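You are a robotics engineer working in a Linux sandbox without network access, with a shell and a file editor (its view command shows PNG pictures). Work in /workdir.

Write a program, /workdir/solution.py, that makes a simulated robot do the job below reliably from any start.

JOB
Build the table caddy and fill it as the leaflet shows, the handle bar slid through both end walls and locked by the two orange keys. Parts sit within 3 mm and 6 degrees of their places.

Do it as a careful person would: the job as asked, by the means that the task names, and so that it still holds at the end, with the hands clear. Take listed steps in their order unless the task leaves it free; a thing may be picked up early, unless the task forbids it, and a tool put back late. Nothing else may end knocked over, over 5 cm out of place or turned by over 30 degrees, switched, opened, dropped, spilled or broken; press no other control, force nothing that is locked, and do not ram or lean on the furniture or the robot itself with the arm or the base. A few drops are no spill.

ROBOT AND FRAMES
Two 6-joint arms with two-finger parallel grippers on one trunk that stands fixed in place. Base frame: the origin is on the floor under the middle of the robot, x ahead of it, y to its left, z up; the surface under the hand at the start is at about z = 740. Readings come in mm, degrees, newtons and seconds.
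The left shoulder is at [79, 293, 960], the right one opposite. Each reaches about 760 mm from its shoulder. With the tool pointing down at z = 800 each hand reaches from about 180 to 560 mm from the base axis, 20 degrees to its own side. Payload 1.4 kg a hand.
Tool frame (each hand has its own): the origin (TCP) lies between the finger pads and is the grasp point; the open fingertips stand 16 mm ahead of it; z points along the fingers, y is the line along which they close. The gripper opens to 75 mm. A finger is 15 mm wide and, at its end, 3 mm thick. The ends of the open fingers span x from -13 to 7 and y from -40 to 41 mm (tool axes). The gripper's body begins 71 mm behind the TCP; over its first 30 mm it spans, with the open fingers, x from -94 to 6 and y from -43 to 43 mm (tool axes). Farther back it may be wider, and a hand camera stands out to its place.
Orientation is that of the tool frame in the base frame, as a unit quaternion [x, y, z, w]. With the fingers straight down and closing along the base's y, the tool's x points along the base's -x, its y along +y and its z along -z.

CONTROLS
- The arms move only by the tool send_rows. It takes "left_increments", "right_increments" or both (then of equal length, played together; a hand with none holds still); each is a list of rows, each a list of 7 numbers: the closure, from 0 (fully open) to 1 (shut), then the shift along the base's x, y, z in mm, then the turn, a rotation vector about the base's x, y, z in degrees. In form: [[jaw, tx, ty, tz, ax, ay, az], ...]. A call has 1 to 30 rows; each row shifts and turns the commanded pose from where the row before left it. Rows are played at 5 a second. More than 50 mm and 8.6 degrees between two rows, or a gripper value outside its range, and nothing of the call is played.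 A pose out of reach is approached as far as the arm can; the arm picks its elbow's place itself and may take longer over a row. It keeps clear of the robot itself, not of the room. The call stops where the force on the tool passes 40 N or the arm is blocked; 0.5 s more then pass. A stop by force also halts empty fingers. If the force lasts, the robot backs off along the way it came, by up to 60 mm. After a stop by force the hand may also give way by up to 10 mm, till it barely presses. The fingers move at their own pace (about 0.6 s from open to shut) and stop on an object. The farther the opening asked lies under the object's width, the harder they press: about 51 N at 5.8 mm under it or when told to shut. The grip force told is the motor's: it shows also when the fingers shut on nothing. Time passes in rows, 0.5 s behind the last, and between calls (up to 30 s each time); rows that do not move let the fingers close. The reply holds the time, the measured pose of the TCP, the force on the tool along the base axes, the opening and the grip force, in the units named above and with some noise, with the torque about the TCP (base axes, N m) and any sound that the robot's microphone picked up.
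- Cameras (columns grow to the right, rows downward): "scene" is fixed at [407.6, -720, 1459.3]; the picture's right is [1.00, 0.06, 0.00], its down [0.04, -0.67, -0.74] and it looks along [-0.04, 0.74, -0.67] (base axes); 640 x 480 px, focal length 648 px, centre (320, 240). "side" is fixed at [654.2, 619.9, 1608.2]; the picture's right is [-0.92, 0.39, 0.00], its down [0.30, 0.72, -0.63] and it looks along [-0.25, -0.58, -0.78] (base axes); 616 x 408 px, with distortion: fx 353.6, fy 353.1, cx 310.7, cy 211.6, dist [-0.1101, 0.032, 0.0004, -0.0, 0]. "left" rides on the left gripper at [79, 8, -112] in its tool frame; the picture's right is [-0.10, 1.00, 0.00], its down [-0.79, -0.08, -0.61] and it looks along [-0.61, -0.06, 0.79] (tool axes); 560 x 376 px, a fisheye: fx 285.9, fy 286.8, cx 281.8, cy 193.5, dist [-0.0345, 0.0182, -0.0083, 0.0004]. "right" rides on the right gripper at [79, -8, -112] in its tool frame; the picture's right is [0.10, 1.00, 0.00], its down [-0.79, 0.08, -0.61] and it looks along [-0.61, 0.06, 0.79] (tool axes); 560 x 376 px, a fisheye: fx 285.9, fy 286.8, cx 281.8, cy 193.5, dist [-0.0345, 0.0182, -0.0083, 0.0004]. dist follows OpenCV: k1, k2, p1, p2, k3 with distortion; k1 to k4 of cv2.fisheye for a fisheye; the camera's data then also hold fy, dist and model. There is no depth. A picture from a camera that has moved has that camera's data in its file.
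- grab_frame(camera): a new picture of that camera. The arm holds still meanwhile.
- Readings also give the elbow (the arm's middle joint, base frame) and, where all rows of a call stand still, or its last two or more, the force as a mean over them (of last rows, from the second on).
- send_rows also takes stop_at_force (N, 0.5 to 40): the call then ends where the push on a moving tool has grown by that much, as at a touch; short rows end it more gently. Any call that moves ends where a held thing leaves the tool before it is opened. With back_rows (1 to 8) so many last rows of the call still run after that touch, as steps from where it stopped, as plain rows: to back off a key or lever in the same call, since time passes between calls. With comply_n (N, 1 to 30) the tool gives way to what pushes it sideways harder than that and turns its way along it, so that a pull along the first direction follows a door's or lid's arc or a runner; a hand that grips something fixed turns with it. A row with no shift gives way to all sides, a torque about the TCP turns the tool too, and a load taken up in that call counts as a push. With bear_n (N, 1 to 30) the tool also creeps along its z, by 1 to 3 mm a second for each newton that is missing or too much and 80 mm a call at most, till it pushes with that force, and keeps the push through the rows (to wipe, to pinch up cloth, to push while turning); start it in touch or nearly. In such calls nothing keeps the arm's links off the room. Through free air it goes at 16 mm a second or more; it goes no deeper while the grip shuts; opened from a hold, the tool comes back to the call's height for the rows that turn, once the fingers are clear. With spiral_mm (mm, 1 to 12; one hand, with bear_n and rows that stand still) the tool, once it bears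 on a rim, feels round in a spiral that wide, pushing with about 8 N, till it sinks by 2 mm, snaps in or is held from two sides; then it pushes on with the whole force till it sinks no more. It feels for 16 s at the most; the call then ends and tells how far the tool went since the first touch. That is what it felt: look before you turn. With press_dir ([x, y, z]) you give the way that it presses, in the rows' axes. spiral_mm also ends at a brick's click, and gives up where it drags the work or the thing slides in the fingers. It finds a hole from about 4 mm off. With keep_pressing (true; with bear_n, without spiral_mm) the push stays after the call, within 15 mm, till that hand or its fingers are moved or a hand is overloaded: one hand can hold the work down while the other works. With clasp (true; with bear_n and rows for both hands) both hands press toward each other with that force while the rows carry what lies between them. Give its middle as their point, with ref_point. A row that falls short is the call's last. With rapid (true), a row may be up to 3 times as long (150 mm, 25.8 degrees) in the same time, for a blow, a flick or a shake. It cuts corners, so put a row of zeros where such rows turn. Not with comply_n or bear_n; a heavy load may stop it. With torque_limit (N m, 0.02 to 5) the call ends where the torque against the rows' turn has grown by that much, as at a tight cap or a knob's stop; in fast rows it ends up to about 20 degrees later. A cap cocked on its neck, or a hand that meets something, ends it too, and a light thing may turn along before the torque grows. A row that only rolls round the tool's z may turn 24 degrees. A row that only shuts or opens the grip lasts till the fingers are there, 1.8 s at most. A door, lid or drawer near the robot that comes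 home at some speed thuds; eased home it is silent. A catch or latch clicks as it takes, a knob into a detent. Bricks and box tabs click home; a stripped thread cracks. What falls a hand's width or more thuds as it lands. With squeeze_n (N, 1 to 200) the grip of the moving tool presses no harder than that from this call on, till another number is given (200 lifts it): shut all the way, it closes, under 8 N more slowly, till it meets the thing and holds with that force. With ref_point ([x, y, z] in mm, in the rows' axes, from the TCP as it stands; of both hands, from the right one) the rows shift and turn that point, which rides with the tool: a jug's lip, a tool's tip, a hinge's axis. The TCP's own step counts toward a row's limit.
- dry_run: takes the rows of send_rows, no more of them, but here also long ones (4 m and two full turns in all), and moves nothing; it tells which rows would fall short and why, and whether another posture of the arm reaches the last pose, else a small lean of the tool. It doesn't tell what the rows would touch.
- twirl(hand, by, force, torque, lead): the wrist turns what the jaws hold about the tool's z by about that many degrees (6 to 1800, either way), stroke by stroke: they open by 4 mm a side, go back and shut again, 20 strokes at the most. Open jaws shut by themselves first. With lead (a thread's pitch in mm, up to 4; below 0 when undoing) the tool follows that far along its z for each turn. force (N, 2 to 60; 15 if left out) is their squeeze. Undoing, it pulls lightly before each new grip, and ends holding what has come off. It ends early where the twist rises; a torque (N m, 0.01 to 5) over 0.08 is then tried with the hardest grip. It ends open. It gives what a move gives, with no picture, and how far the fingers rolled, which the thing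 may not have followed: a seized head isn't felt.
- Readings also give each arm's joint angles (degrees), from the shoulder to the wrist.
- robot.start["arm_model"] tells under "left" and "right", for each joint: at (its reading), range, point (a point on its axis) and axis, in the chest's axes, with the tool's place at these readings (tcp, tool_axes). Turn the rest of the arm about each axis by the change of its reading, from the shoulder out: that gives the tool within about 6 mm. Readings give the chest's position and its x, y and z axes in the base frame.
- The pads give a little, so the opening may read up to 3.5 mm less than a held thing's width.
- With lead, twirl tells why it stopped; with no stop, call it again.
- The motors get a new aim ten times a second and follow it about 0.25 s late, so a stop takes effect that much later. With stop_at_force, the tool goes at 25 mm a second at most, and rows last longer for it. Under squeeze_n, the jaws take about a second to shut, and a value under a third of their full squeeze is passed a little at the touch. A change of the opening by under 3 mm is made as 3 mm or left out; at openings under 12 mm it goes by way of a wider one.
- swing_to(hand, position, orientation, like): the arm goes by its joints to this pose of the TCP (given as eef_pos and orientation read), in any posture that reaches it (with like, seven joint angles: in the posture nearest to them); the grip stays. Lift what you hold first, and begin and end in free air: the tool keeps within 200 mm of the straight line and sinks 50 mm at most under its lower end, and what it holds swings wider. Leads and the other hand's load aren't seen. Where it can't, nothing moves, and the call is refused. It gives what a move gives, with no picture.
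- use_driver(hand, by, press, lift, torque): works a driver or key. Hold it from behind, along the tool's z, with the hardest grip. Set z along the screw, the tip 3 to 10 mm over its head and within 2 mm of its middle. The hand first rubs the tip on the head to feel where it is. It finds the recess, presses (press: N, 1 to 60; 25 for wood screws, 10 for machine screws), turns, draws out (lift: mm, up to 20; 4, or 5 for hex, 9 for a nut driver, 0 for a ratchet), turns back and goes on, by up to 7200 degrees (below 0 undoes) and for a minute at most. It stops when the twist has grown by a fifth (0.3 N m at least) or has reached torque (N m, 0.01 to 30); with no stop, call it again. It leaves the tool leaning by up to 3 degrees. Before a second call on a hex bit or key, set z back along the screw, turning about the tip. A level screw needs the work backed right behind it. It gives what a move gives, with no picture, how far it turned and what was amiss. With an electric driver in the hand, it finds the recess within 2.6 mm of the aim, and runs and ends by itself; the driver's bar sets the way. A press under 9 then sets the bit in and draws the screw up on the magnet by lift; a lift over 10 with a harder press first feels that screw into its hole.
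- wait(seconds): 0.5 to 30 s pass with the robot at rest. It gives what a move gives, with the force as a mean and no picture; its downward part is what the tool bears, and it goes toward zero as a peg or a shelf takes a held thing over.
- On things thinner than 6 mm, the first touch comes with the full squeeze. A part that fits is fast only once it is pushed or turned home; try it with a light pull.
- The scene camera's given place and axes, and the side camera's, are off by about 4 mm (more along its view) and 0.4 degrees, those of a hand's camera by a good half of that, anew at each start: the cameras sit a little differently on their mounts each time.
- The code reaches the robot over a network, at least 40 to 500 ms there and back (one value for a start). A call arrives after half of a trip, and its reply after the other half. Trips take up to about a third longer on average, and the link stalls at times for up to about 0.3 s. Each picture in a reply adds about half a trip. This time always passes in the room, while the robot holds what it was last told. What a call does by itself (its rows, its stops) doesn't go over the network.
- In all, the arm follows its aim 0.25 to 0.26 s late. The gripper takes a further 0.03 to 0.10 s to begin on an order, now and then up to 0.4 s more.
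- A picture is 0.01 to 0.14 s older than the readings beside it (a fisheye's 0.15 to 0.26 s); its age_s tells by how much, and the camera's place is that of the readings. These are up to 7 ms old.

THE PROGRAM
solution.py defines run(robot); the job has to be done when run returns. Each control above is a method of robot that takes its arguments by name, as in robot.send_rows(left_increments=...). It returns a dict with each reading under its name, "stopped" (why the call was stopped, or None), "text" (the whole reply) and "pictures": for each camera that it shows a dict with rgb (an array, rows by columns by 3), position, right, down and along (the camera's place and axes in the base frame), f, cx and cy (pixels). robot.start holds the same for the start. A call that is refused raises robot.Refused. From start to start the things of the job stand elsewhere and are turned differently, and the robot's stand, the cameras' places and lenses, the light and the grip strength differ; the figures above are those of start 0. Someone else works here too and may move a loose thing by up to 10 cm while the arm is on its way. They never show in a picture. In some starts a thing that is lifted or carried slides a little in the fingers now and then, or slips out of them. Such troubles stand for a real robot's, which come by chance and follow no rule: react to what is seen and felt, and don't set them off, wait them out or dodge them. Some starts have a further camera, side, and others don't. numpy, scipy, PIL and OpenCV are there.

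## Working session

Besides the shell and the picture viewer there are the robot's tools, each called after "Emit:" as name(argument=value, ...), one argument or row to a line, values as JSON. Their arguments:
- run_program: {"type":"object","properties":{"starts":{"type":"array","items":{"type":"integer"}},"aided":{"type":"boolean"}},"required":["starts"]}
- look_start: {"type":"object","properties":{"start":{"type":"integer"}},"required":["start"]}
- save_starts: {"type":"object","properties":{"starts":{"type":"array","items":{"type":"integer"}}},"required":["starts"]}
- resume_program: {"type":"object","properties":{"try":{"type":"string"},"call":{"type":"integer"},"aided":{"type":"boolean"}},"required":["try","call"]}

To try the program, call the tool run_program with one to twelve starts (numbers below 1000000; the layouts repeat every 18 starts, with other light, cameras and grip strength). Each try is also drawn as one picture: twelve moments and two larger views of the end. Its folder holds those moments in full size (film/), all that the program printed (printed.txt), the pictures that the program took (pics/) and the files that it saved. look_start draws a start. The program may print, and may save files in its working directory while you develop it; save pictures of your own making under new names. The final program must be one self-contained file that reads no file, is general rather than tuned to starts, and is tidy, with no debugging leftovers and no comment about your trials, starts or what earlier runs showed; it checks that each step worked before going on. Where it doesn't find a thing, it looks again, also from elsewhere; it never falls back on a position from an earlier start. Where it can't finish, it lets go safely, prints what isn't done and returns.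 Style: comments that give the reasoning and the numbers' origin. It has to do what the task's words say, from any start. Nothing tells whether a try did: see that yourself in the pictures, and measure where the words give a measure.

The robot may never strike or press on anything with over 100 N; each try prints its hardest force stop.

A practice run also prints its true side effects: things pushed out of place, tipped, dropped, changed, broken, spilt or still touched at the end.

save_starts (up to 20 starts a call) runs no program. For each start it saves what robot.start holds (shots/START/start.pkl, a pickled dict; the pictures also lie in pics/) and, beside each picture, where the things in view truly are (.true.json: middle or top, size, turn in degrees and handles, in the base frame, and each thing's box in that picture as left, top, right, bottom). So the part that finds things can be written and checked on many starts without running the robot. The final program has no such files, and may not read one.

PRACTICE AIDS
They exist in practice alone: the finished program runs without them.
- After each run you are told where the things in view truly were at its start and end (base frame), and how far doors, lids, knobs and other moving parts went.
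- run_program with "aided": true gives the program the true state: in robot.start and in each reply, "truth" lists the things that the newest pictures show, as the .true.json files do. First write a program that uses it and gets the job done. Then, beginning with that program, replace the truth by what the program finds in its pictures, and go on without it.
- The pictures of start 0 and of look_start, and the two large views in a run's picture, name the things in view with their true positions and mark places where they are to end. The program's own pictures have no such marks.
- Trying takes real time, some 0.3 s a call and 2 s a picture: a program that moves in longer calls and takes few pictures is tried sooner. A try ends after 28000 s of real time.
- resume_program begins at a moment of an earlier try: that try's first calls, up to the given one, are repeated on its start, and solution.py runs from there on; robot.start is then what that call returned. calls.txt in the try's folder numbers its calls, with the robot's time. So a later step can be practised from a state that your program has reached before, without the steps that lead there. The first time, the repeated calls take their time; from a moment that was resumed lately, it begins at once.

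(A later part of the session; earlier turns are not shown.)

```bash
cd /workdir/dev; cat s20_view.py s25_find.py s30_chain.py
```

```text
from s10_shapes import *

# ---------------------------------------------------------------- pictures and edges

TABLE = 740.0
# Which blend of red, green and blue falls across an edge: greenness, yellowness, brightness. The first
# two are nil for both the cut edges and the table, so a thin strip of cut edge doesn't mislead them.
SIGNS = np.float32([(-1, 1, 0), (1, 0, -1), (1 / 3, 1 / 3, 1 / 3)])


def soft(value, none, full):
    return np.clip((value - none) / (full - none), 0, 1)


class View:
    """One picture with its lens, and how well each pixel matches each paint."""

    def __init__(self, picture):
        self.told = pose(picture["position"], Rotation.from_matrix(
            np.c_[picture["right"], picture["down"], picture["along"]]).as_matrix())
        self.pose = self.told
        self.focal = np.array([picture["f"], picture.get("fy", picture["f"])], float)
        self.centre = np.array([picture["cx"], picture["cy"]], float)
        self.dist = np.r_[picture.get("dist", []), np.zeros(5)][:5]
        self.fisheye = picture.get("model") == "fisheye"
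        self.raw = np.asarray(picture["rgb"])[..., :3].astype(np.float32)
        self.size = np.array(self.raw.shape[1::-1])
        self.fitted, self.shown = [], {}
        self.judge_colours()

    def pixels(self, points):
        p = (np.asarray(points, float) - self.pose[:3, 3]) @ self.pose[:3, :3]
        k = self.dist
        if self.fisheye:
            radius = np.hypot(p[..., 0], p[..., 1]) + 1e-9
            angle = np.arctan2(radius, p[..., 2])
            a2 = np.minimum(angle, 1.3) ** 2
            flat = p[..., :2] * (angle * (1 + a2 * (k[0] + a2 * (k[1] + a2 * (k[2] + a2 * k[3])))) / radius)[..., None]
        else:
            flat = p[..., :2] / np.maximum(p[..., 2:], 1e-3)
            r2 = np.minimum(np.sum(flat ** 2, -1, keepdims=True), 1.5)
            flat = flat * (1 + r2 * (k[0] + r2 * (k[1] + r2 * k[4])))
        return flat * self.focal + self.centre

    def rays(self, pixels):
        flat = (np.asarray(pixels, float) - self.centre) / self.focal
        seen = np.linalg.norm(flat, axis=-1, keepdims=True) + 1e-9
        a, k = seen, self.dist
        for _ in range(5):
            a2 = a * a
            a = seen / (1 + a2 * (k[0] + a2 * (k[1] + a2 * ((k[2] + a2 * k[3]) if self.fisheye else k[4]))))
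        angle = a if self.fisheye else np.arctan(a)
        return np.concatenate([flat / seen * np.sin(angle), np.cos(angle)], -1) @ self.pose[:3, :3].T

    def inside(self, pixels, margin=4):
        # a fisheye's picture ends in a circle of about 300 px
        return (np.all((pixels > margin) & (pixels < self.size - 1 - margin), -1)
                & (np.linalg.norm(pixels - self.centre, axis=-1) < (290 if self.fisheye else 1e4)))

    def table_colour(self):
        """The brightest and bluest third of what lies where the table should be: wood and floor are yellower."""
        spots = self.pixels(np.stack(np.meshgrid(np.arange(290, 640, 5.0), np.arange(-450, 450, 5.0), TABLE), -1).reshape(-1, 3))
        spots = np.int32(spots[self.inside(spots)])
        colours = (self.raw[spots[:, 1], spots[:, 0]] if len(spots) > 100 else self.raw[::4, ::4].reshape(-1, 3)) + 1
        pale = colours.min(1)
        return np.median(colours[pale >= np.percentile(pale, 70)], 0)

    def judge_colours(self):
        self.image = self.raw / np.float32(self.table_colour())
        red, green, blue = cv2.split(cv2.GaussianBlur(self.image, (0, 0), 0.6) + 0.02)
        self.warm, self.cool, self.bright = warm, cool, bright = np.log(red / green), np.log(blue / green), green
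        neutral = soft(np.abs(warm), 0.25, 0.15) * soft(np.abs(cool), 0.25, 0.15)
        self.match = np.zeros((HIDDEN + 1,) + green.shape, np.float32)
        self.match[GREEN] = soft(warm, -0.1, -0.3)
        self.match[WOOD] = soft(cool, -0.2, -0.35) * soft(warm, -0.05, 0.05) * soft(warm, 0.5, 0.35) * soft(bright, 0.1, 0.18)
        self.match[ORANGE] = soft(cool, -0.3, -0.5) * soft(warm, 0.3, 0.45) * soft(bright, 0.06, 0.12)
        self.match[GREY] = neutral * soft(bright, 0.12, 0.2) * soft(bright, 0.75, 0.6)
        self.match[CUT] = soft(bright, 0.36, 0.24) * soft(warm, -0.2, -0.05)
        self.match[RED] = soft(warm, 0.5, 0.8) * soft(cool, -0.45, -0.3)
        self.match[YELLOW] = soft(cool, -0.6, -0.9) * soft(warm, 0.55, 0.4) * soft(warm, -0.1, 0.0)
        self.match[BLACK] = neutral * soft(bright, 0.55, 0.42)
        self.match[WHITE] = neutral * soft(bright, 0.3, 0.45)

    def prepare_search(self, robot):
        """Mark what the robot's bodies leave in sight, and how clearly each pixel lies on an edge, and of which direction."""
        grid = np.stack(np.meshgrid(*(np.arange(1.5, size, 4) for size in self.size)), -1)
        clear = np.isinf(self.cast(robot, self.rays(grid.reshape(-1, 2)))[0]).reshape(grid.shape[:2]) & self.inside(grid, 1)
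        self.clear = cv2.resize(cv2.erode(np.uint8(clear), np.ones((3, 3))), tuple(self.size.tolist()), interpolation=cv2.INTER_NEAREST)[None]
        smooth = cv2.GaussianBlur(self.image, (0, 0), 1.0)
        dx, dy = (cv2.Sobel(smooth, cv2.CV_32F, *order) / 8 for order in ((1, 0), (0, 1)))
        power = np.mean(dx * dx + dy * dy, 2)
        power += 6 * np.percentile(power[self.clear[0] > 0], 25) + 0.002 ** 2   # an edge has to stand out of the grain
        self.grain = np.array([cv2.GaussianBlur(np.mean(part, 2) / power, (0, 0), 0.8) for part in (dx * dx - dy * dy, 2 * dx * dy)])

    def sees(self, pixels):
        return self.lookup(self.clear, 0, pixels) * self.inside(pixels, 1)

    def edge_evidence(self, points, along):
        """From -1 to 1: whether an edge runs through each point in that direction; and whether the point is in sight."""
        at = self.pixels(points)
        u, v = np.moveaxis(unit(self.pixels(points + along) - at), -1, 0)
        return self.lookup(self.grain, 0, at) * (v * v - u * u) - self.lookup(self.grain, 1, at) * 2 * u * v, self.sees(at)

    def lookup(self, maps, which, pixels):
        cell = np.int32(np.clip(pixels + 0.5, 0, self.size - 1))
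        return maps[which, cell[..., 1], cell[..., 0]]

    def cast(self, bodies, rays):
        """Distance and paint of the nearest body along each ray."""
        far, paint = np.full(len(rays), np.inf), np.zeros(len(rays), int)
        for shape, place in bodies:
            back = inv(place @ shape.axes)
            distance, colour = shape.cast(put(back, self.pose[:3, 3]), rays @ back[:3, :3].T)
            nearer = distance < far
            far[nearer], paint[nearer] = distance[nearer], colour[nearer]
        return far, paint

    def edges(self, bodies, count=None):
        """The edge points of the first `count` bodies that should show: body, place, direction, paint, sign."""
        eye, found = self.pose[:3, 3], [np.zeros((0, 11))]
        for index, (shape, place) in enumerate(bodies[:count]):
            if shape.marks is None:
                continue
            frame, marks = place @ shape.axes, shape.marks
            sight = unit(put(inv(frame), eye) - marks[:, :3])
            face, flank = np.sum(sight * marks[:, 6:9], 1), np.sum(sight * marks[:, 9:12], 1)
            outline = marks[:, 13] < 0
            shown = np.where(outline, face * flank < 0, (face > 0) | (flank > 0))
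            paint = np.where(outline | (face > 0), marks[:, 12], CUT)
            # a step from the edge onto the face that shows
            inward = -np.where((face > 0)[:, None], marks[:, 9:12], marks[:, 6:9])
            found.append(np.c_[np.full(len(marks), index), put(frame, marks[:, :3]), marks[:, 3:6] @ frame[:3, :3].T,
                               inward @ frame[:3, :3].T, paint][shown])
        found = np.vstack(found)
        found = found[self.inside(self.pixels(found[:, 1:4]))]
        points = found[:, 1:4]
        at = self.pixels(points)
        along = self.pixels(points + found[:, 4:7]) - at
        normal = unit(np.c_[along[:, 1], -along[:, 0]])
        normal *= -np.sign(np.sum(normal * (self.pixels(points + 0.1 * found[:, 7:10]) - at), 1))[:, None]
        probes = at + np.array([-0.4, -1.8, 0.6, 1.8])[:, None, None] * normal
        far, paints = (a.reshape(4, -1) for a in self.cast(bodies, self.rays(probes.reshape(-1, 2))))
        paint, distance = found[:, 10].astype(int), np.linalg.norm(points - eye, axis=1)
        clear = ((np.abs(far[0] - distance) < np.where(paint > CUT, 12, 6)) & (paints[0] == paint) & (paints[1] == paint)
                 & (far[2] > distance - 3) & (np.linalg.norm(along, axis=1) > 0.25)
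                 & np.all((paints[2:] != paint) & (paints[2:] != HIDDEN), 0))
        sign = np.select([paint == GREEN, (paint == WOOD) | (paint == ORANGE), paint > CUT], [0, 1, -1], 2)
        sense = np.where((paint == CUT) | ((paint == GREY) & (paints[3] == NOTHING)), -1.0, 1.0)
        clear &= (sign < 2) | ((paints[2] == paints[3]) & (np.isin(paints[3], (NOTHING, CUT)) | ((paints[3] == WOOD) & (paint == CUT))))
        return dict(body=found[clear, 0].astype(int), point=points[clear], at=at[clear], normal=normal[clear],
                    paint=paint[clear], sign=sign[clear], sense=sense[clear])

    def across(self, image, at, normal, steps):
        """Colours along a line across each edge; three lines side by side, against the grain of the picture."""
        line = np.float32(at[:, None] + steps[:, None] * normal[:, None])
        sideways = np.float32(np.c_[normal[:, 1], -normal[:, 0]])[:, None]
        return line, sum(cv2.remap(image, line + side * sideways, None, cv2.INTER_LINEAR, borderMode=cv2.BORDER_REPLICATE)
                         for side in (-0.8, 0, 0.8)) / 3

    def seek(self, edges, reach):
        """Search across each edge, `reach` px either way: the offset found and its trust (0..1)."""
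        at, normal, paint = edges["at"], edges["normal"], edges["paint"][:, None]
        steps = np.arange(-np.ceil(reach) - 2, np.ceil(reach) + 2.1, 0.5)
        line, colour = self.across(self.image, at, normal, steps)
        change = (colour[:, 2:-6] + colour[:, 3:-5] - colour[:, 5:-3] - colour[:, 6:-2]) / 2
        fall = np.where(edges["sign"][:, None] < 0, np.linalg.norm(change, axis=2) / 1.7,   # any change at a bottle's outline
                        np.sum(change * (SIGNS[edges["sign"]] * edges["sense"][:, None])[:, None], 2))
        match = self.lookup(self.match, paint, line)
        inner = np.maximum(match[:, 1:-7], match[:, :-8])
        outer = np.minimum(match[:, 7:-1], match[:, 8:]) * (paint != WHITE)
        trust = inner * (1 - 0.8 * outer) * soft(fall, 0.008, 0.04)
        trust[:, 1:-1] *= (fall[:, 1:-1] >= fall[:, :-2]) & (fall[:, 1:-1] > fall[:, 2:])
        trust[:, [0, -1]] = 0
        steps = steps[4:-4]
        best = np.clip(np.argmax(trust * np.sqrt(np.abs(fall)) * np.exp(-(steps / reach) ** 2), 1), 1, len(steps) - 2)
        rows = np.arange(len(at))
        before, peak, after = fall[rows, best - 1], fall[rows, best], fall[rows, best + 1]
        offset = steps[best] + 0.25 * np.clip((after - before) / np.maximum(2 * peak - before - after, 1e-6), -1, 1)
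        offset += self.halfway(at + offset[:, None] * normal, normal, np.isin(edges["sign"], (0, 1))) * (paint[:, 0] != WHITE)
        return offset, trust[rows, best] * self.inside(at + offset[:, None] * normal, 2)

    def halfway(self, at, normal, coloured):
        """Where the light is half the inner colour: a lens blurs linear light, which makes bright things look larger."""
        light = self.across(self.image ** 2, at, normal, np.arange(-2.5, 2.6, 0.5))[1]
        inner, outer = light[:, :2].mean(1), light[:, -2:].mean(1)
        share = np.sum(inner * outer, 1) / (np.sum(outer ** 2, 1) + 0.1 * np.sum(inner ** 2, 1) + 1e-9)
        key = inner - np.where(coloured, share, 1)[:, None] * outer
        part = np.sum((light[:, 2:-2] - outer[:, None]) * key[:, None], 2) / (np.sum((inner - outer) * key, 1)[:, None] + 1e-9)
        return np.clip((np.clip(part, 0, 1).sum(1) - 3.5) * 0.5, -0.8, 0.8)

    def slopes(self, points):
        """How far each point moves in the picture (px) for a twist of its body: points x 2 x 6."""
        at = self.pixels(points)
        push = np.stack([self.pixels(points + 0.1 * axis) - at for axis in (X, Y, Z)], 2) / 0.1
        return np.concatenate([push, np.cross(points[:, None], push)], 2)

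    def hunt(self, edges, moves, spread, rng):
        """Random search, narrowing step by step, for where most edges have their paint inside and not outside.

        moves: the points' shifts in the picture (points x 2 x causes) for one sigma of each cause; spread: their size in px."""
        pick = np.unique(np.int32(np.linspace(0, len(moves) - 1, 140)))
        at, out, paint = np.float32(edges["at"][pick]), np.float32(edges["normal"][pick]), edges["paint"][pick]
        moves = np.float32(moves[pick].reshape(-1, moves.shape[2]).T)
        # the steps shrink most along the causes that move the picture most
        power, ways = np.linalg.eigh(moves @ moves.T / len(pick))
        size = np.sqrt(np.maximum(power, 1e-9))
        tries, width = 1.3 * rng.standard_normal((int(np.clip(150 * spread, 400, 3000)), len(moves))), spread
        while True:
            spots = at + (np.float32(tries) @ moves).reshape(len(tries), -1, 2)
            score = -0.004 * np.sum(tries ** 2, 1)
            for probe in (1.5, np.clip(width / 3, 2.5, 7)):
                score += np.mean(self.lookup(self.match, paint, spots - probe * out)
                                 * (1 - self.lookup(self.match, paint, spots + probe * out)), 1) / 2
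            best = tries[np.argsort(-score)[:20]]
            if width < 1.5:
                return best[0]
            width /= 1.8
            steps = rng.standard_normal((500, len(moves))) * np.minimum(0.45 * width / size, 0.5) @ ways.T
            tries = np.vstack([best, best[np.int32(20 * rng.random(500) ** 2)] + steps])
from s20_view import *
from scipy import fft

# ---------------------------------------------------------------- searching the table

CELL = 3.5
AREA = np.stack(np.meshgrid(np.arange(170, 780, CELL), np.arange(-480, 660, CELL), indexing="ij"), -1)   # all that the arms reach


def peaks(score, count, apart):
    """Indices of the highest cells that lie at least `apart` cells from each other."""
    score, found = score.copy(), []
    for _ in range(count):
        i, j = np.unravel_index(np.argmax(score), score.shape)
        found.append((i, j))
        score[max(i - apart, 0):i + apart + 1, max(j - apart, 0):j + apart + 1] = -np.inf
    return found


def stencil(bodies):
    """Weighted points (x, y, z, paint, weight) for a stand and the sheets in it: each has its paint on it and not around it."""
    points, floor = [], put(bodies[0][1], (0, 0, bodies[0][0].high))[2]
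    for shape, place in bodies:
        upright = shape.axes[2, 2] == 0
        inner = np.pad(shape.mask[::16, ::16], 6)   # cells of 2 mm
        weights = inner / inner.sum()
        band = cv2.dilate(inner, cv2.getStructuringElement(cv2.MORPH_ELLIPSE, (11, 11))) - inner
        weights -= (0.3 if upright else 0.8) * band / band.sum()   # behind an upright sheet there may well be another
        rows, columns = np.nonzero(weights)
        spots = put(place @ shape.axes, np.c_[shape.box[0, :2] + 2 * (np.c_[columns, rows] - 6), np.full(len(rows), 0 if upright else shape.high)])
        shown = spots[:, 2] > floor - 0.1
        if upright:
            spots[:, 2] = floor + 7 + 14 * ((spots[:, 2] - floor) // 14)   # in layers
        points.append(np.c_[spots, np.full(len(spots), shape.paint), weights[rows, columns] / weights[inner > 0][shown[inner[rows, columns] > 0]].sum()][shown])
    return np.vstack(points) / (1, 1, 1, 1, len(bodies))


def stencil_guesses(views, bodies, allowed):
    """Where on the table each picture best matches these bodies: (score, view, pose), best first."""
    points = stencil(bodies)
    layers, layer = np.unique(points[:, 2:4], axis=0, return_inverse=True)
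    size, yaws = (210, 360), np.arange(-180, 180, 7.5)   # AREA with a margin, so that nothing wraps round
    evidence = fft.rfft2(np.float32([[view.sees(at) * (view.lookup(view.match, int(paint), at) - 0.3) for height, paint in layers
                                      for at in [view.pixels(np.dstack([AREA, np.full(allowed.shape, height)]))]] for view in views]), size)
    best, which = np.zeros((2, len(views)) + allowed.shape)
    for yaw in yaws:
        kernel = np.zeros((len(layers),) + size, np.float32)
        np.add.at(kernel, (layer, *np.int32(np.round(-points[:, :3] @ rot(Z, yaw)[:2].T / CELL)).T), points[:, 4])
        score = fft.irfft2(np.einsum("vlij,lij->vij", evidence, fft.rfft2(kernel)), size)[:, :allowed.shape[0], :allowed.shape[1]] * allowed
        which[score > best] = yaw
        best = np.maximum(best, score)
    return sorted([(scores[cell], view, level(*AREA[cell], 0, turns[cell])) for view, scores, turns in zip(views, best, which)
                   for cell in peaks(scores, 3, 10) if scores[cell] > 0.15], key=lambda guess: -guess[0])


def bottle_scores(views, shape, spots, hiding):
    """How much each spot looks like this bottle's place: edges along its outline and its paint within, over all views."""
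    (radius, low), (_, high) = shape.profiles[0][1:3]
    cap = shape.profiles[1][1]
    # (radius, height, angle from the side that faces the camera, whether the edge runs upright)
    marks = np.array([(radius, z, side * 90, 1) for z in np.linspace(10, high - 4, 6) for side in (1, -1)]
                     + [(radius, low, angle, 0) for angle in (-60, -35, -12, 12, 35, 60)]
                     + [(*cap, angle, 0) for angle in (-160, -125, -50, 0, 50, 125, 160)]
                     + [(*shape.profiles[1][0], angle, 0) for angle in (-45, 0, 45)])
    feet = np.c_[spots, np.full(len(spots), TABLE)]
    total, weight = np.zeros((2, len(spots)))
    for view in views:
        toward = view.pose[:3, 3] - feet
        angle = np.arctan2(toward[:, 1:2], toward[:, :1]) + np.radians(marks[:, 2])
        outward = np.stack([np.cos(angle), np.sin(angle), 0 * angle], -1)
        edge, seen = view.edge_evidence(feet[:, None] + marks[:, :1] * outward + marks[:, 1:2] * Z,
                                        np.where(marks[:, 3:] > 0, Z, np.cross(Z, outward)))
        core = feet[:, None] + np.array([(0, 0, 14), (0, 0, 55), (0, 0, cap[1] - 3), (11, 0, 35), (-11, 0, 35), (0, 11, 35), (0, -11, 35)])
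        at = view.pixels(core)
        paint = np.sum(view.lookup(view.match, shape.paint, at) * view.sees(at), 1) / np.maximum(view.sees(at).sum(1), 1)
        share = seen.mean(1) * np.minimum(1, 1.5 * view.focal[0] / np.linalg.norm(toward, axis=1))
        share *= view.cast(hiding, unit(40 * Z - toward))[0] > np.linalg.norm(toward, axis=1)
        total += share * paint ** 2 * (np.sum(edge * seen, 1) / np.maximum(seen.sum(1), 1) + 0.25 * (shape.paint != WHITE))
        weight += share
    return total / (weight + 0.5)


def bottle_guesses(views, shape, allowed, hiding, count):
    middles = np.dstack([AREA, np.full(allowed.shape, TABLE + 45)])
    painted = [view.lookup(view.match, shape.paint, at) * view.sees(at) for view in views for at in [view.pixels(middles)]]
    worth, scores = allowed & (np.max(painted, 0) > 0.4), np.zeros(allowed.shape)
    scores[worth] = bottle_scores(views, shape, AREA[worth], hiding)
    return [(scores[cell], level(*AREA[cell], TABLE)) for cell in peaks(scores, count, 9)]


def table_front(views, before):
    """The x of the table's near edge: the line along y, at the table's height, on which all views show an edge."""
    xs = np.arange(130, before, 1.5)
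    points = np.stack(np.meshgrid(xs, np.arange(-250, 400, 6.0), TABLE, indexing="ij"), -1)[:, :, 0]
    found = [view.edge_evidence(points, Y) for view in views]
    score = sum(np.sum(edge * seen, 1) for edge, seen in found) / (sum(seen.sum(1) for _, seen in found) + 40)
    return xs[np.argmax(score)], score.max()
from s25_find import *

# ---------------------------------------------------------------- the arms' geometry

JOINTS = [0, 1, 3, 4, 5, 6]   # the third of the seven readings belongs to no joint


class Chain:
    """An arm as a turning plane with three pitch joints, a side joint and a roll; solved in closed form.

    Its six angles (degrees) are: the plane's azimuth; the upper arm's pitch from straight up; the
    elbow's bend; the wrist's bend; the lean out of the plane; the roll about the tool's z."""

    def __init__(self, model, chest):
        point, axis = np.array(model["point"])[JOINTS] + chest, np.array(model["axis"])[JOINTS]
        tool = pose(np.array(model["tcp"]) + chest, Rotation.from_matrix(np.array(model["tool_axes"]).T).as_matrix())
        wrist = point[5] + axis[5] * ((point[4] - point[5]) @ axis[5])   # where the last two axes meet
        self.root = np.r_[point[0, :2], point[1, 2]]
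        self.offset = np.linalg.norm(point[1] - self.root)
        self.links = np.linalg.norm([point[2] - point[1], point[3] - point[2], wrist - point[3]], axis=1)
        self.wrist = put(inv(tool), wrist)
        now = self.solve(tool)
        self.signs = np.sign(np.sum(axis * self.place(now)[2], 1))
        self.zero = now - self.signs * np.array(model["at"])[JOINTS]
        self.limits = np.sort(self.zero[:, None] + self.signs[:, None] * np.array(model["range"])[JOINTS], 1)
        self.limits[2, 0] = 6   # the elbow is to stay short of straight

    def read(self, tool, angles):
        """The angles that best fit both the pose reading (good to 0.1 mm and 0.1 degrees) and the joints' readings."""
        direct = self.zero + self.signs * np.array(angles)[JOINTS]
        now = self.place(direct)[0]
        slopes = np.linalg.solve(twists(pose(now[:3, 3])), self.twists(direct))
        return direct + np.linalg.solve(slopes.T @ slopes + 1.5 * np.eye(6), slopes.T @ np.concatenate(gap(now, tool)))

    def margin(self, q):
        """Degrees that each joint has left to its nearer limit."""
        return np.minimum(q - self.limits[:, 0], self.limits[:, 1] - q)

    def place(self, q):
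        """Tool poses, and a point and the axis of each joint, for one or many sets of angles."""
        q = np.radians(q)[..., None]
        out = np.cos(q[..., 0, :]) * X + np.sin(q[..., 0, :]) * Y
        across = np.cos(q[..., 0, :]) * Y - np.sin(q[..., 0, :]) * X
        points, pitch = [self.root + 0 * out, self.root + self.offset * out], 0
        for i in range(3):
            pitch = pitch + q[..., 1 + i, :]
            ahead = np.sin(pitch) * out + np.cos(pitch) * Z
            points.append(points[-1] + self.links[i] * ahead)
        x0 = np.cos(pitch) * out - np.sin(pitch) * Z
        z = np.cos(q[..., 4, :]) * ahead - np.sin(q[..., 4, :]) * across
        y0 = np.cos(q[..., 4, :]) * across + np.sin(q[..., 4, :]) * ahead
        cosine, sine = np.cos(q[..., 5, :]), np.sin(q[..., 5, :])
        tool = np.zeros(out.shape[:-1] + (4, 4))
        tool[..., :3, :3] = np.stack([cosine * x0 + sine * y0, cosine * y0 - sine * x0, z], -1)
        tool[..., :3, 3], tool[..., 3, 3] = points[-1] - tool[..., :3, :3] @ self.wrist, 1
        return tool, np.stack(points + points[-1:], -2), np.stack([Z + 0 * out, across, across, across, x0, z], -2)

    def solve(self, tool):
        """Angles for one or many tool poses. Past full reach the elbow's bend comes out negative."""
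        wrist = tool[..., :3, 3] + tool[..., :3, :3] @ self.wrist - self.root
        azimuth = np.arctan2(wrist[..., 1], wrist[..., 0])
        cosine, sine = np.cos(azimuth)[..., None], np.sin(azimuth)[..., None]
        out, across, z = cosine * X + sine * Y, cosine * Y - sine * X, tool[..., :3, 2]
        pitch = np.pi - np.arctan2(np.sum(z * out, -1), -z[..., 2])
        lean = -np.arcsin(np.clip(np.sum(z * across, -1), -1, 1))
        x0 = np.cos(pitch)[..., None] * out - np.sin(pitch)[..., None] * Z
        roll = np.arctan2(-np.sum(x0 * tool[..., :3, 1], -1), np.sum(x0 * tool[..., :3, 0], -1))
        a, b, c = self.links
        far = np.hypot(wrist[..., 0], wrist[..., 1]) - self.offset - c * np.sin(pitch)
        high = wrist[..., 2] - c * np.cos(pitch)
        bend = (far ** 2 + high ** 2 - a * a - b * b) / (2 * a * b)
        elbow = np.arccos(np.clip(bend, -1, 1))
        shoulder = np.arctan2(far, high) - np.arctan2(b * np.sin(elbow), a + b * np.cos(elbow))
        return np.degrees(np.stack([azimuth, shoulder, elbow - np.maximum(bend - 1, 0), pitch - shoulder - elbow, lean, roll], -1))

    def twists(self, q):
        """Columns: how the hand moves for one degree of each joint."""
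        _, points, axes = self.place(q)
        return np.radians(np.vstack([np.cross(points, axes).T, axes.T]))

    def loads(self, q):
        """Torque (N m) of the arm's own weight on each joint; the masses (kg) are estimates."""
        tool, points, axes = self.place(q)
        hand = tool[..., :3, 3] + tool[..., :3, :3] @ np.array([-44.0, 0, -130])
        masses = [(1.2, points[..., 1:3, :].mean(-2), 1), (1.0, points[..., 2:4, :].mean(-2), 2), (0.4, points[..., 3, :], 3), (0.9, hand, 5)]
        lever = np.cross(Z, axes)
        return sum(-9.8e-3 * mass * np.sum((at[..., None, :] - points) * lever, -1) * (np.arange(6) <= last) for mass, at, last in masses)


def read_pose(reply, side):
    return pose(reply[side + "_eef_pos"], Rotation.from_quat(reply[side + "_orientation"]).as_matrix())
```

```bash
cd /workdir/dev; cat s40_belief.py s50_hand.py
```

```text
from s30_chain import *

# ---------------------------------------------------------------- what is believed about the scene

EXACT = np.zeros(6)
SEEN = 0.3   # a thing counts as seen if this share of its edges is found


def flat(mm, degrees):
    """Doubt about something that stands on a level surface."""
    return np.array([mm, mm, 0, 0, 0, degrees], float)


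def free(mm, degrees):
    return np.array([mm] * 3 + [degrees] * 3, float)


class Frame:
    """A pose relative to a parent frame (or to the room), with six uncertain numbers of its own."""

    def __init__(self, belief, name="", shape=None):
        self.belief, self.name, self.shape = belief, name, shape
        self.slot = belief.extend(np.zeros(6), EXACT)
        self.parent, self.anchor = None, None

    def attach(self, parent, local, doubt):
        self.parent, self.anchor = parent, local
        self.belief.renew(self.slot, 0, doubt)
        return self

    def spot(self, place, doubt, camera, height):
        """Put the frame where a camera sees it stand: if that camera is off, so is the frame, along the rays that meet `height`."""
        belief, slopes, point = self.belief, camera.slopes(), np.r_[place[:2, 3], height]
        self.attach(None, place, doubt)
        ray, moves = point - camera.pose()[:3, 3], slopes[:3] + np.cross(slopes[3:].T, point).T
        follows = np.zeros((6, len(belief.x)))
        follows[:2], follows[5] = (place[:3, :3].T @ (moves - np.outer(ray / ray[2], moves[2])))[:2], np.degrees(slopes[5]) * (doubt[5] > 0)
        belief.cov[self.slot] += follows @ belief.cov
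        belief.cov[:, self.slot] += belief.cov @ follows.T

    def loosen(self, doubt, about=None):
        """Add doubt, along the frame's own axes or those of another pose."""
        spread = np.diag(doubt) if about is None else np.linalg.solve(twists(self.pose()), twists(about)) * doubt
        self.belief.cov[self.slot, self.slot] += spread @ spread.T

    def known(self):
        return self.anchor is not None and (self.parent is None or self.parent.known())

    def local(self):
        return self.anchor @ nudge(self.belief.x[self.slot])

    def pose(self):
        return self.local() if self.parent is None else self.parent.pose() @ self.local()

    def slopes(self):
        """The frame's twist for each number of the belief."""
        slopes = np.zeros((6, len(self.belief.x))) if self.parent is None else self.parent.slopes()
        slopes[:, self.slot] += twists(self.pose())
        return slopes

    def doubt(self, other=None):
        """Sigmas of the pose along its own axes, relative to another frame."""
        slopes = np.linalg.solve(twists(self.pose()), self.slopes() - (0 if other is None else other.slopes()))
        return np.sqrt(np.maximum(np.diag(slopes @ self.belief.cov @ slopes.T), 0))


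class Belief:
    """A Kalman filter over the arms' errors, the cameras' mounts and the poses of all things."""

    def __init__(self):
        self.x, self.cov = np.zeros(0), np.zeros((0, 0))
        self.rng = np.random.default_rng(0)

    def extend(self, mean, doubt):
        slot = slice(len(self.x), len(self.x) + len(mean))
        self.x, self.cov = np.r_[self.x, mean], np.pad(self.cov, (0, len(mean)))
        self.renew(slot, mean, doubt)
        return slot

    def renew(self, slot, mean, doubt):
        self.x[slot], self.cov[slot], self.cov[:, slot] = mean, 0, 0
        self.cov[slot, slot] = np.diag(np.square(doubt))

    def relate(self, things, camera):
        """Each thing's motion against the camera, along its own axes, for each number of the belief."""
        seen_from = camera.slopes()
        return np.vstack([np.linalg.solve(twists(thing.pose()), thing.slopes() - seen_from) for thing in things])

    def outline(self, view, camera, things, others):
        """The things' edge points, with how they move in the picture when each thing moves along its axes."""
        view.pose = camera.pose()
        places = [thing.pose() for thing in things]
        edges = view.edges([(thing.shape, place) for thing, place in zip(things, places)] + others(things), len(things))
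        slopes, moves = view.slopes(edges["point"]), np.zeros((len(edges["at"]), 2, 6 * len(things)))
        for i, place in enumerate(places):
            rows = edges["body"] == i
            moves[rows, :, 6 * i:6 * i + 6] = slopes[rows] @ twists(place)
        return edges, moves

    def fit(self, view, camera, things, others):
        """Update from one picture, the best known things first. Gives each visible thing's share of edges found.

        others(things) lists all other bodies that may hide something."""
        support = {}
        while True:
            things = [thing for thing in things if thing not in support]
            if not things:
                return support
            edges, moves = self.outline(view, camera, things, others)
            visible = [i for i in range(len(things)) if np.sum(edges["body"] == i) >= 8]
            if not visible:
                return support
            relation = self.relate(things, camera)
            cov = relation @ self.cov @ relation.T

            def spreads(cov):
                blur = np.sqrt(np.maximum(np.sum(moves @ cov * moves, (1, 2)), 0))
                return {i: np.mean(blur[edges["body"] == i]) for i in visible}

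            spread = spreads(cov)
            leader = min(visible, key=lambda i: (spread[i] + 1) / np.sum(edges["body"] == i) ** 0.25)
            own = slice(6 * leader, 6 * leader + 6)
            left = spreads(cov - cov[:, own] @ np.linalg.solve(cov[own, own] + 1e-6 * np.eye(6), cov[own]))
            batch = [things[i] for i in visible if left[i] < 2.0]   # all that is fixed once the leader is
            support.update(self.settle(view, camera, batch, others))

    def settle(self, view, camera, things, others):
        """Fit things that move together. If the picture doesn't bear the fit out, the belief stays as it was."""
        start, count = self.x.copy(), 6 * len(things)
        edges, moves = self.outline(view, camera, things, others)
        relation = self.relate(things, camera)
        cov = relation @ self.cov @ relation.T
        spread = np.mean(np.sqrt(np.maximum(np.sum(moves @ cov * moves, (1, 2)), 0)))
        if spread > 2 and np.any(edges["paint"] != WHITE):
            power, ways = np.linalg.eigh(cov)
            keep = power > 1e-3
            causes = view.hunt(edges, moves @ (ways[:, keep] * np.sqrt(power[keep])), spread, self.rng)
            self.x = start + self.cov @ relation.T @ (ways[:, keep] / np.sqrt(power[keep])) @ causes
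        for reach in (6, 3.5, 2.2, 2) if spread > 1 else (3.5, 2):
            edges, moves = self.outline(view, camera, things, others)
            if len(moves) == 0:
                self.x = start
                view.shown.update(dict.fromkeys(things, 0))
                return dict.fromkeys(things, 0.0)
            offset, trust = view.seek(edges, reach)
            # Besides the poses, each kind of edge may look a little fat or thin, and each shape is a little off its drawing.
            slopes = np.c_[np.sum(moves * edges["normal"][:, :, None], 1), edges["sign"][:, None] == np.arange(-1, 3)]
            relation = np.vstack([self.relate(things, camera), np.zeros((4, len(start)))])
            cov = relation @ self.cov @ relation.T + np.diag(np.r_[np.tile(free(0.06, 0.05), len(things)), [0.4, 0.2, 0.2, 0.2]] ** 2)
            prior, step = np.linalg.inv(cov), np.zeros(count + 4)
            moved = relation @ (self.x - start)
            for width in (0.45 * reach, 0.3 * reach, 0.25 * reach, 0.25 * reach):
                weight = trust / (1 + ((offset - slopes @ step) / width) ** 2) / 0.55 ** 2
                after = np.linalg.inv(slopes.T @ (slopes * weight[:, None]) + prior)
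                step = after @ (slopes.T @ (weight * offset) - prior @ moved)
            gain = self.cov @ relation.T @ prior
            self.x = start + gain @ (moved + step)
        found = (trust > 0.3) & (np.abs(offset - slopes @ step) < 0.8)
        view.shown.update({thing: max(np.sum(edges["body"] == i), 8) for i, thing in enumerate(things)})
        support = {thing: np.sum(found[edges["body"] == i]) / view.shown[thing] for i, thing in enumerate(things)}
        view.fitted.append(dict(edges, found=found, trust=trust, miss=offset - slopes @ step))
        missing = [thing for thing in things if support[thing] < SEEN]
        if missing:
            self.x = start
            rest = [thing for thing in things if thing not in missing]
            support.update(self.settle(view, camera, rest, others) if rest else {})
        else:
            self.cov = self.cov - gain @ (cov - after) @ gain.T
            self.cov = (self.cov + self.cov.T) / 2
        view.pose = camera.pose()
        return support


class Linkage:
    """Where an arm's tool truly is: the readings' angles are off by a few degrees, and the wrist sags."""

    def __init__(self, belief, chain):
        self.belief, self.chain, self.q, self.memo = belief, chain, None, None
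        self.root = Frame(belief).attach(None, pose(chain.root), free(12, 0.7))
        self.offsets = belief.extend(np.zeros(6), np.full(6, 2.8))
        self.sag = belief.extend([0, 0.06, 0, 1, 1, 0], [0, 0.15, 0.4, 0.5, 0.5, 0])   # degrees per N m
        self.play = belief.extend(np.zeros(6), EXACT)

    def known(self):
        return True

    def read(self, q):
        """Take new readings. The gears' play is open again in each joint that moved, and the rest drifts a little."""
        moved = np.full(6, 90.0) if self.q is None else np.abs(q - self.q)
        self.q, self.memo, belief, keep = q, None, self.belief, np.exp(-moved / 0.5)
        belief.x[self.play] *= keep
        belief.cov[self.play] *= keep[:, None]
        belief.cov[:, self.play] *= keep
        belief.cov[self.play, self.play] += np.diag((1 - keep ** 2) * np.array([0.1, 0.06, 0.08, 0.1, 0.15, 0.15]) ** 2)
        belief.cov[self.offsets, self.offsets] += np.eye(6) * 0.01 ** 2 * moved.max() / 10

    def errors(self, q):
        x = self.belief.x
        return x[self.offsets] + x[self.sag] * self.chain.loads(q) + x[self.play]

    def footing(self):
        return self.root.pose() @ pose(-self.chain.root)

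    def place(self, q):
        """As Chain.place, but as things truly are at these readings."""
        footing = self.footing()
        tool, points, axes = self.chain.place(q + self.errors(q))
        return footing @ tool, put(footing, points), axes @ footing[:3, :3].T

    def pose(self):
        if self.memo is None or not np.array_equal(self.memo[0], self.belief.x):
            self.memo = self.belief.x.copy(), self.place(self.q)[0]
        return self.memo[1]

    def solve(self, tool):
        """The readings at which the tool truly stands at these poses."""
        true = self.chain.solve(inv(self.footing()) @ tool)
        return true - self.errors(true - self.belief.x[self.offsets])

    def slopes(self):
        footing, slopes = self.footing(), self.root.slopes()
        joints = twists(footing) @ np.diag([1, 1, 1, *np.degrees([1, 1, 1])]) @ self.chain.twists(self.q + self.errors(self.q))
        slopes[:, self.offsets], slopes[:, self.play], slopes[:, self.sag] = joints, joints, joints * self.chain.loads(self.q)
        return slopes
from s40_belief import *

# ---------------------------------------------------------------- moving an arm

WIDE = 75.0   # the gripper's full opening
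# Friction holds each joint still until its aim is about this many degrees ahead.
STICTION = np.array([0.06, 0.27, 0.12, 0.45, 0.45, 0.52])


class Trouble(Exception):
    """A step can't go on as planned."""


class Hand:
    """One arm with its gripper and camera. Poses are true ones; q are angles as the robot reads them."""

    def __init__(self, robot, belief, side):
        start = robot.start
        self.robot, self.side = robot, side
        self.chain = Chain(start["arm_model"][side], start["chest position"])
        self.arm, self.tool = Linkage(belief, self.chain), Frame(belief)
        self.aim, self.closure, self.load, self.stiction = read_pose(start, side), 0.0, None, STICTION
        self.lens = View(start["pictures"][side])
        self.camera = Frame(belief).attach(self.tool, inv(self.aim) @ self.lens.told, free(2.5, 0.3))
        self.tips = [Frame(belief, "fingertip", fingertip(sign)) for sign in (1, -1)]
        self.read(start)

    def read(self, reply):
        self.q = self.chain.read(read_pose(reply, self.side), reply[self.side + "_joint angles"])
        self.opening, self.force = reply[self.side + "_gripper_width"], np.linalg.norm(reply[self.side + "_contact_force"])
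        self.arm.read(self.q)
        self.tool.attach(self.arm, np.eye(4), free(0.12, 0.06))   # the readings' noise

    def pose(self):
        return self.tool.pose()

    def solve(self, tools):
        return self.arm.solve(np.asarray(tools) @ inv(self.tool.local()))

    def holds(self, part):
        """The pads give, so the opening reads up to 3.5 mm less than the part's width."""
        return -4.5 < self.opening - part.width < 1.5

    def balls(self, q, extra):
        """Centres and radii of balls that cover the arm: `extra` (in tool axes) first, then eleven for the links."""
        tool, joint, axis = self.arm.place(np.atleast_2d(q))
        fixed = np.einsum("nij,bj->nbi", tool[:, :3, :3], extra[:, :3]) + tool[:, None, :3, 3]
        upper, fore = joint[:, 2] - joint[:, 1], joint[:, 3] - joint[:, 2]
        back = unit(np.cross(fore, axis[:, 2]))   # the forearm's housing lies to this side of its axis
        links = [(joint[:, 4], 42), (joint[:, 4] - 52 * axis[:, 4], 44), (joint[:, 3], 44)]
        links += [(joint[:, 2] + share * fore + 50 * (1 - share) * back, 42) for share in (0.75, 0.5, 0.25)]
        links += [(joint[:, 2] + 20 * back, 66)] + [(joint[:, 1] + share * upper, 40) for share in (0.75, 0.5, 0.25, 0)]
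        return np.concatenate([fixed, np.stack([at for at, _ in links], 1)], 1), np.r_[extra[:, 3], [r for _, r in links]]

    def send(self, aims, **options):
        """Play commanded poses, one a row. True if all of them ran."""
        for first in range(0, len(aims), 30):
            rows, aim = [], self.aim
            for goal in aims[first:first + 30]:   # the robot rounds each row to a tenth, so the rest goes into the next one
                shift, spin = np.round(gap(aim, goal), 1)
                aim = pose(aim[:3, 3] + shift, turn(np.radians(spin)) @ aim[:3, :3])
                rows.append([round(self.closure, 2), *shift.tolist(), *spin.tolist()])
            reply = self.robot.send_rows(**{self.side + "_increments": rows}, **options)
            self.read(reply)
            ran = not reply["stopped"] and not any("out of reach" in key for key in reply)
            self.aim = aim if ran else read_pose(reply, self.side)   # the robot goes on from where it got to
            if self.load is not None and not self.holds(self.load):
                raise Trouble(f"the {self.load.name} slipped out of the fingers")
            if not ran:
                return False
        return True

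    def follow(self, path, rest=1, pressed=False, **options):
        """Go through these angles, one set a row, each joint's aim leading by its friction."""
        way, aims = np.clip((self.chain.solve(self.aim) - self.q) / self.stiction, -1, 1), []
        for before, q in zip([self.q] + list(path), path):
            way = np.clip(way + (q - before) / 0.12, -1, 1)
            aims.append(q + way * self.stiction)
        poses = [self.aim]
        for aim in self.chain.place(np.array(aims + aims[-1:] * rest))[0]:   # no row may be longer than 50 mm or 8.6 degrees
            last, (shift, spin) = poses[-1], gap(poses[-1], aim)
            count = int(max(np.linalg.norm(shift) / 48, np.linalg.norm(spin) / 8.3)) + 1
            poses += [blend(last, aim, (i + 1) / count) for i in range(count)]
        ran = self.send(poses[1:], **options)
        self.trail(way, path[-1], pressed, ran)
        if ran and not pressed and self.force < 8:
            self.learn(way, path[-1])
        return ran

    def learn(self, way, goal):
        """A miss in free air is a millimetre of chance, and for the rest friction or a commanded pose that isn't where it was thought.

        The robot moves that pose without a word when it has to keep clear of itself, so a large miss counts nearly in full."""
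        shift, spin = gap(*self.chain.place(np.array([self.q, goal]))[0])
        large = soft(np.linalg.norm(shift), 2.5, 5)
        self.aim = pose(self.aim[:3, 3] - (0.12 + 0.55 * large) * np.clip(shift, -5, 5), turn(np.radians(-0.12 * spin)) @ self.aim[:3, :3])
        self.stiction = np.clip(self.stiction + 0.05 * (1 - large) * way * np.clip(goal - self.q, -0.5, 0.5), 0.03, 3 * STICTION)

    def trace(self, tools, **options):
        path = self.solve(tools)
        if np.any(self.chain.margin(path) < [0, 0, -5, 0, 0, 0]):
            raise Trouble(f"the {self.side} hand can't reach")
        return self.follow(path, **options)

    def glide(self, goal, pace=8.0, **options):
        """A straight line at `pace` mm a row, slower at its end."""
        now = self.pose()
        shift, spin = gap(now, goal)
        count = int(max(np.linalg.norm(shift) / pace, np.linalg.norm(spin) / (pace / 3)) * 1.3) + 1
        shares = np.sin(np.pi / 2 * np.arange(1, count + 1) / count)
        return self.trace([blend(now, goal, share) for share in shares], **options)

    def arrive(self, goal, within=1.0, pace=8.0):
        """Go straight to a pose in free air and correct what friction left over."""
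        for attempt in range(3):
            shift, spin = gap(self.pose(), goal)
            if np.linalg.norm(shift) < within and np.linalg.norm(spin) < 0.5 * within:
                return
            # after a correction friction never leaves so much
            if (attempt > 1 and np.linalg.norm(shift) > 4) or not self.glide(goal, pace):
                raise Trouble(f"the {self.side} hand ran into something")

    def travel(self, corners):
        """Follow straight lines in joint space, slowing down at each corner."""
        path = []
        for a, b in zip([self.q] + corners, corners):
            tools = self.chain.place(np.linspace(a, b, 9))[0]
            steps = np.array([[np.linalg.norm(part) for part in gap(p, n)] for p, n in zip(tools, tools[1:])])
            rows = max(8 * np.max(steps / (32, 7)), np.abs(b - a).max() / 7)   # 160 mm and 35 degrees a second
            speed = np.minimum(1, (np.minimum(np.arange(int(rows) + 3), np.arange(int(rows) + 3)[::-1]) + 1) / 3)
            path += list(a + (b - a) * (np.cumsum(speed) / speed.sum())[:, None])
        if not self.follow(path):
            raise Trouble(f"the {self.side} hand was stopped on its way")

    def relax(self):
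        """Stop pushing: aim at where the arm is."""
        self.send([self.chain.place(self.q)[0]] * 2)

    def open(self, width):
        self.closure = 1 - width / WIDE
        self.send([self.aim] * 2)

    def shut(self, force=200):
        self.closure = 1.0
        self.send([self.aim] * 4, squeeze_n=force)
```

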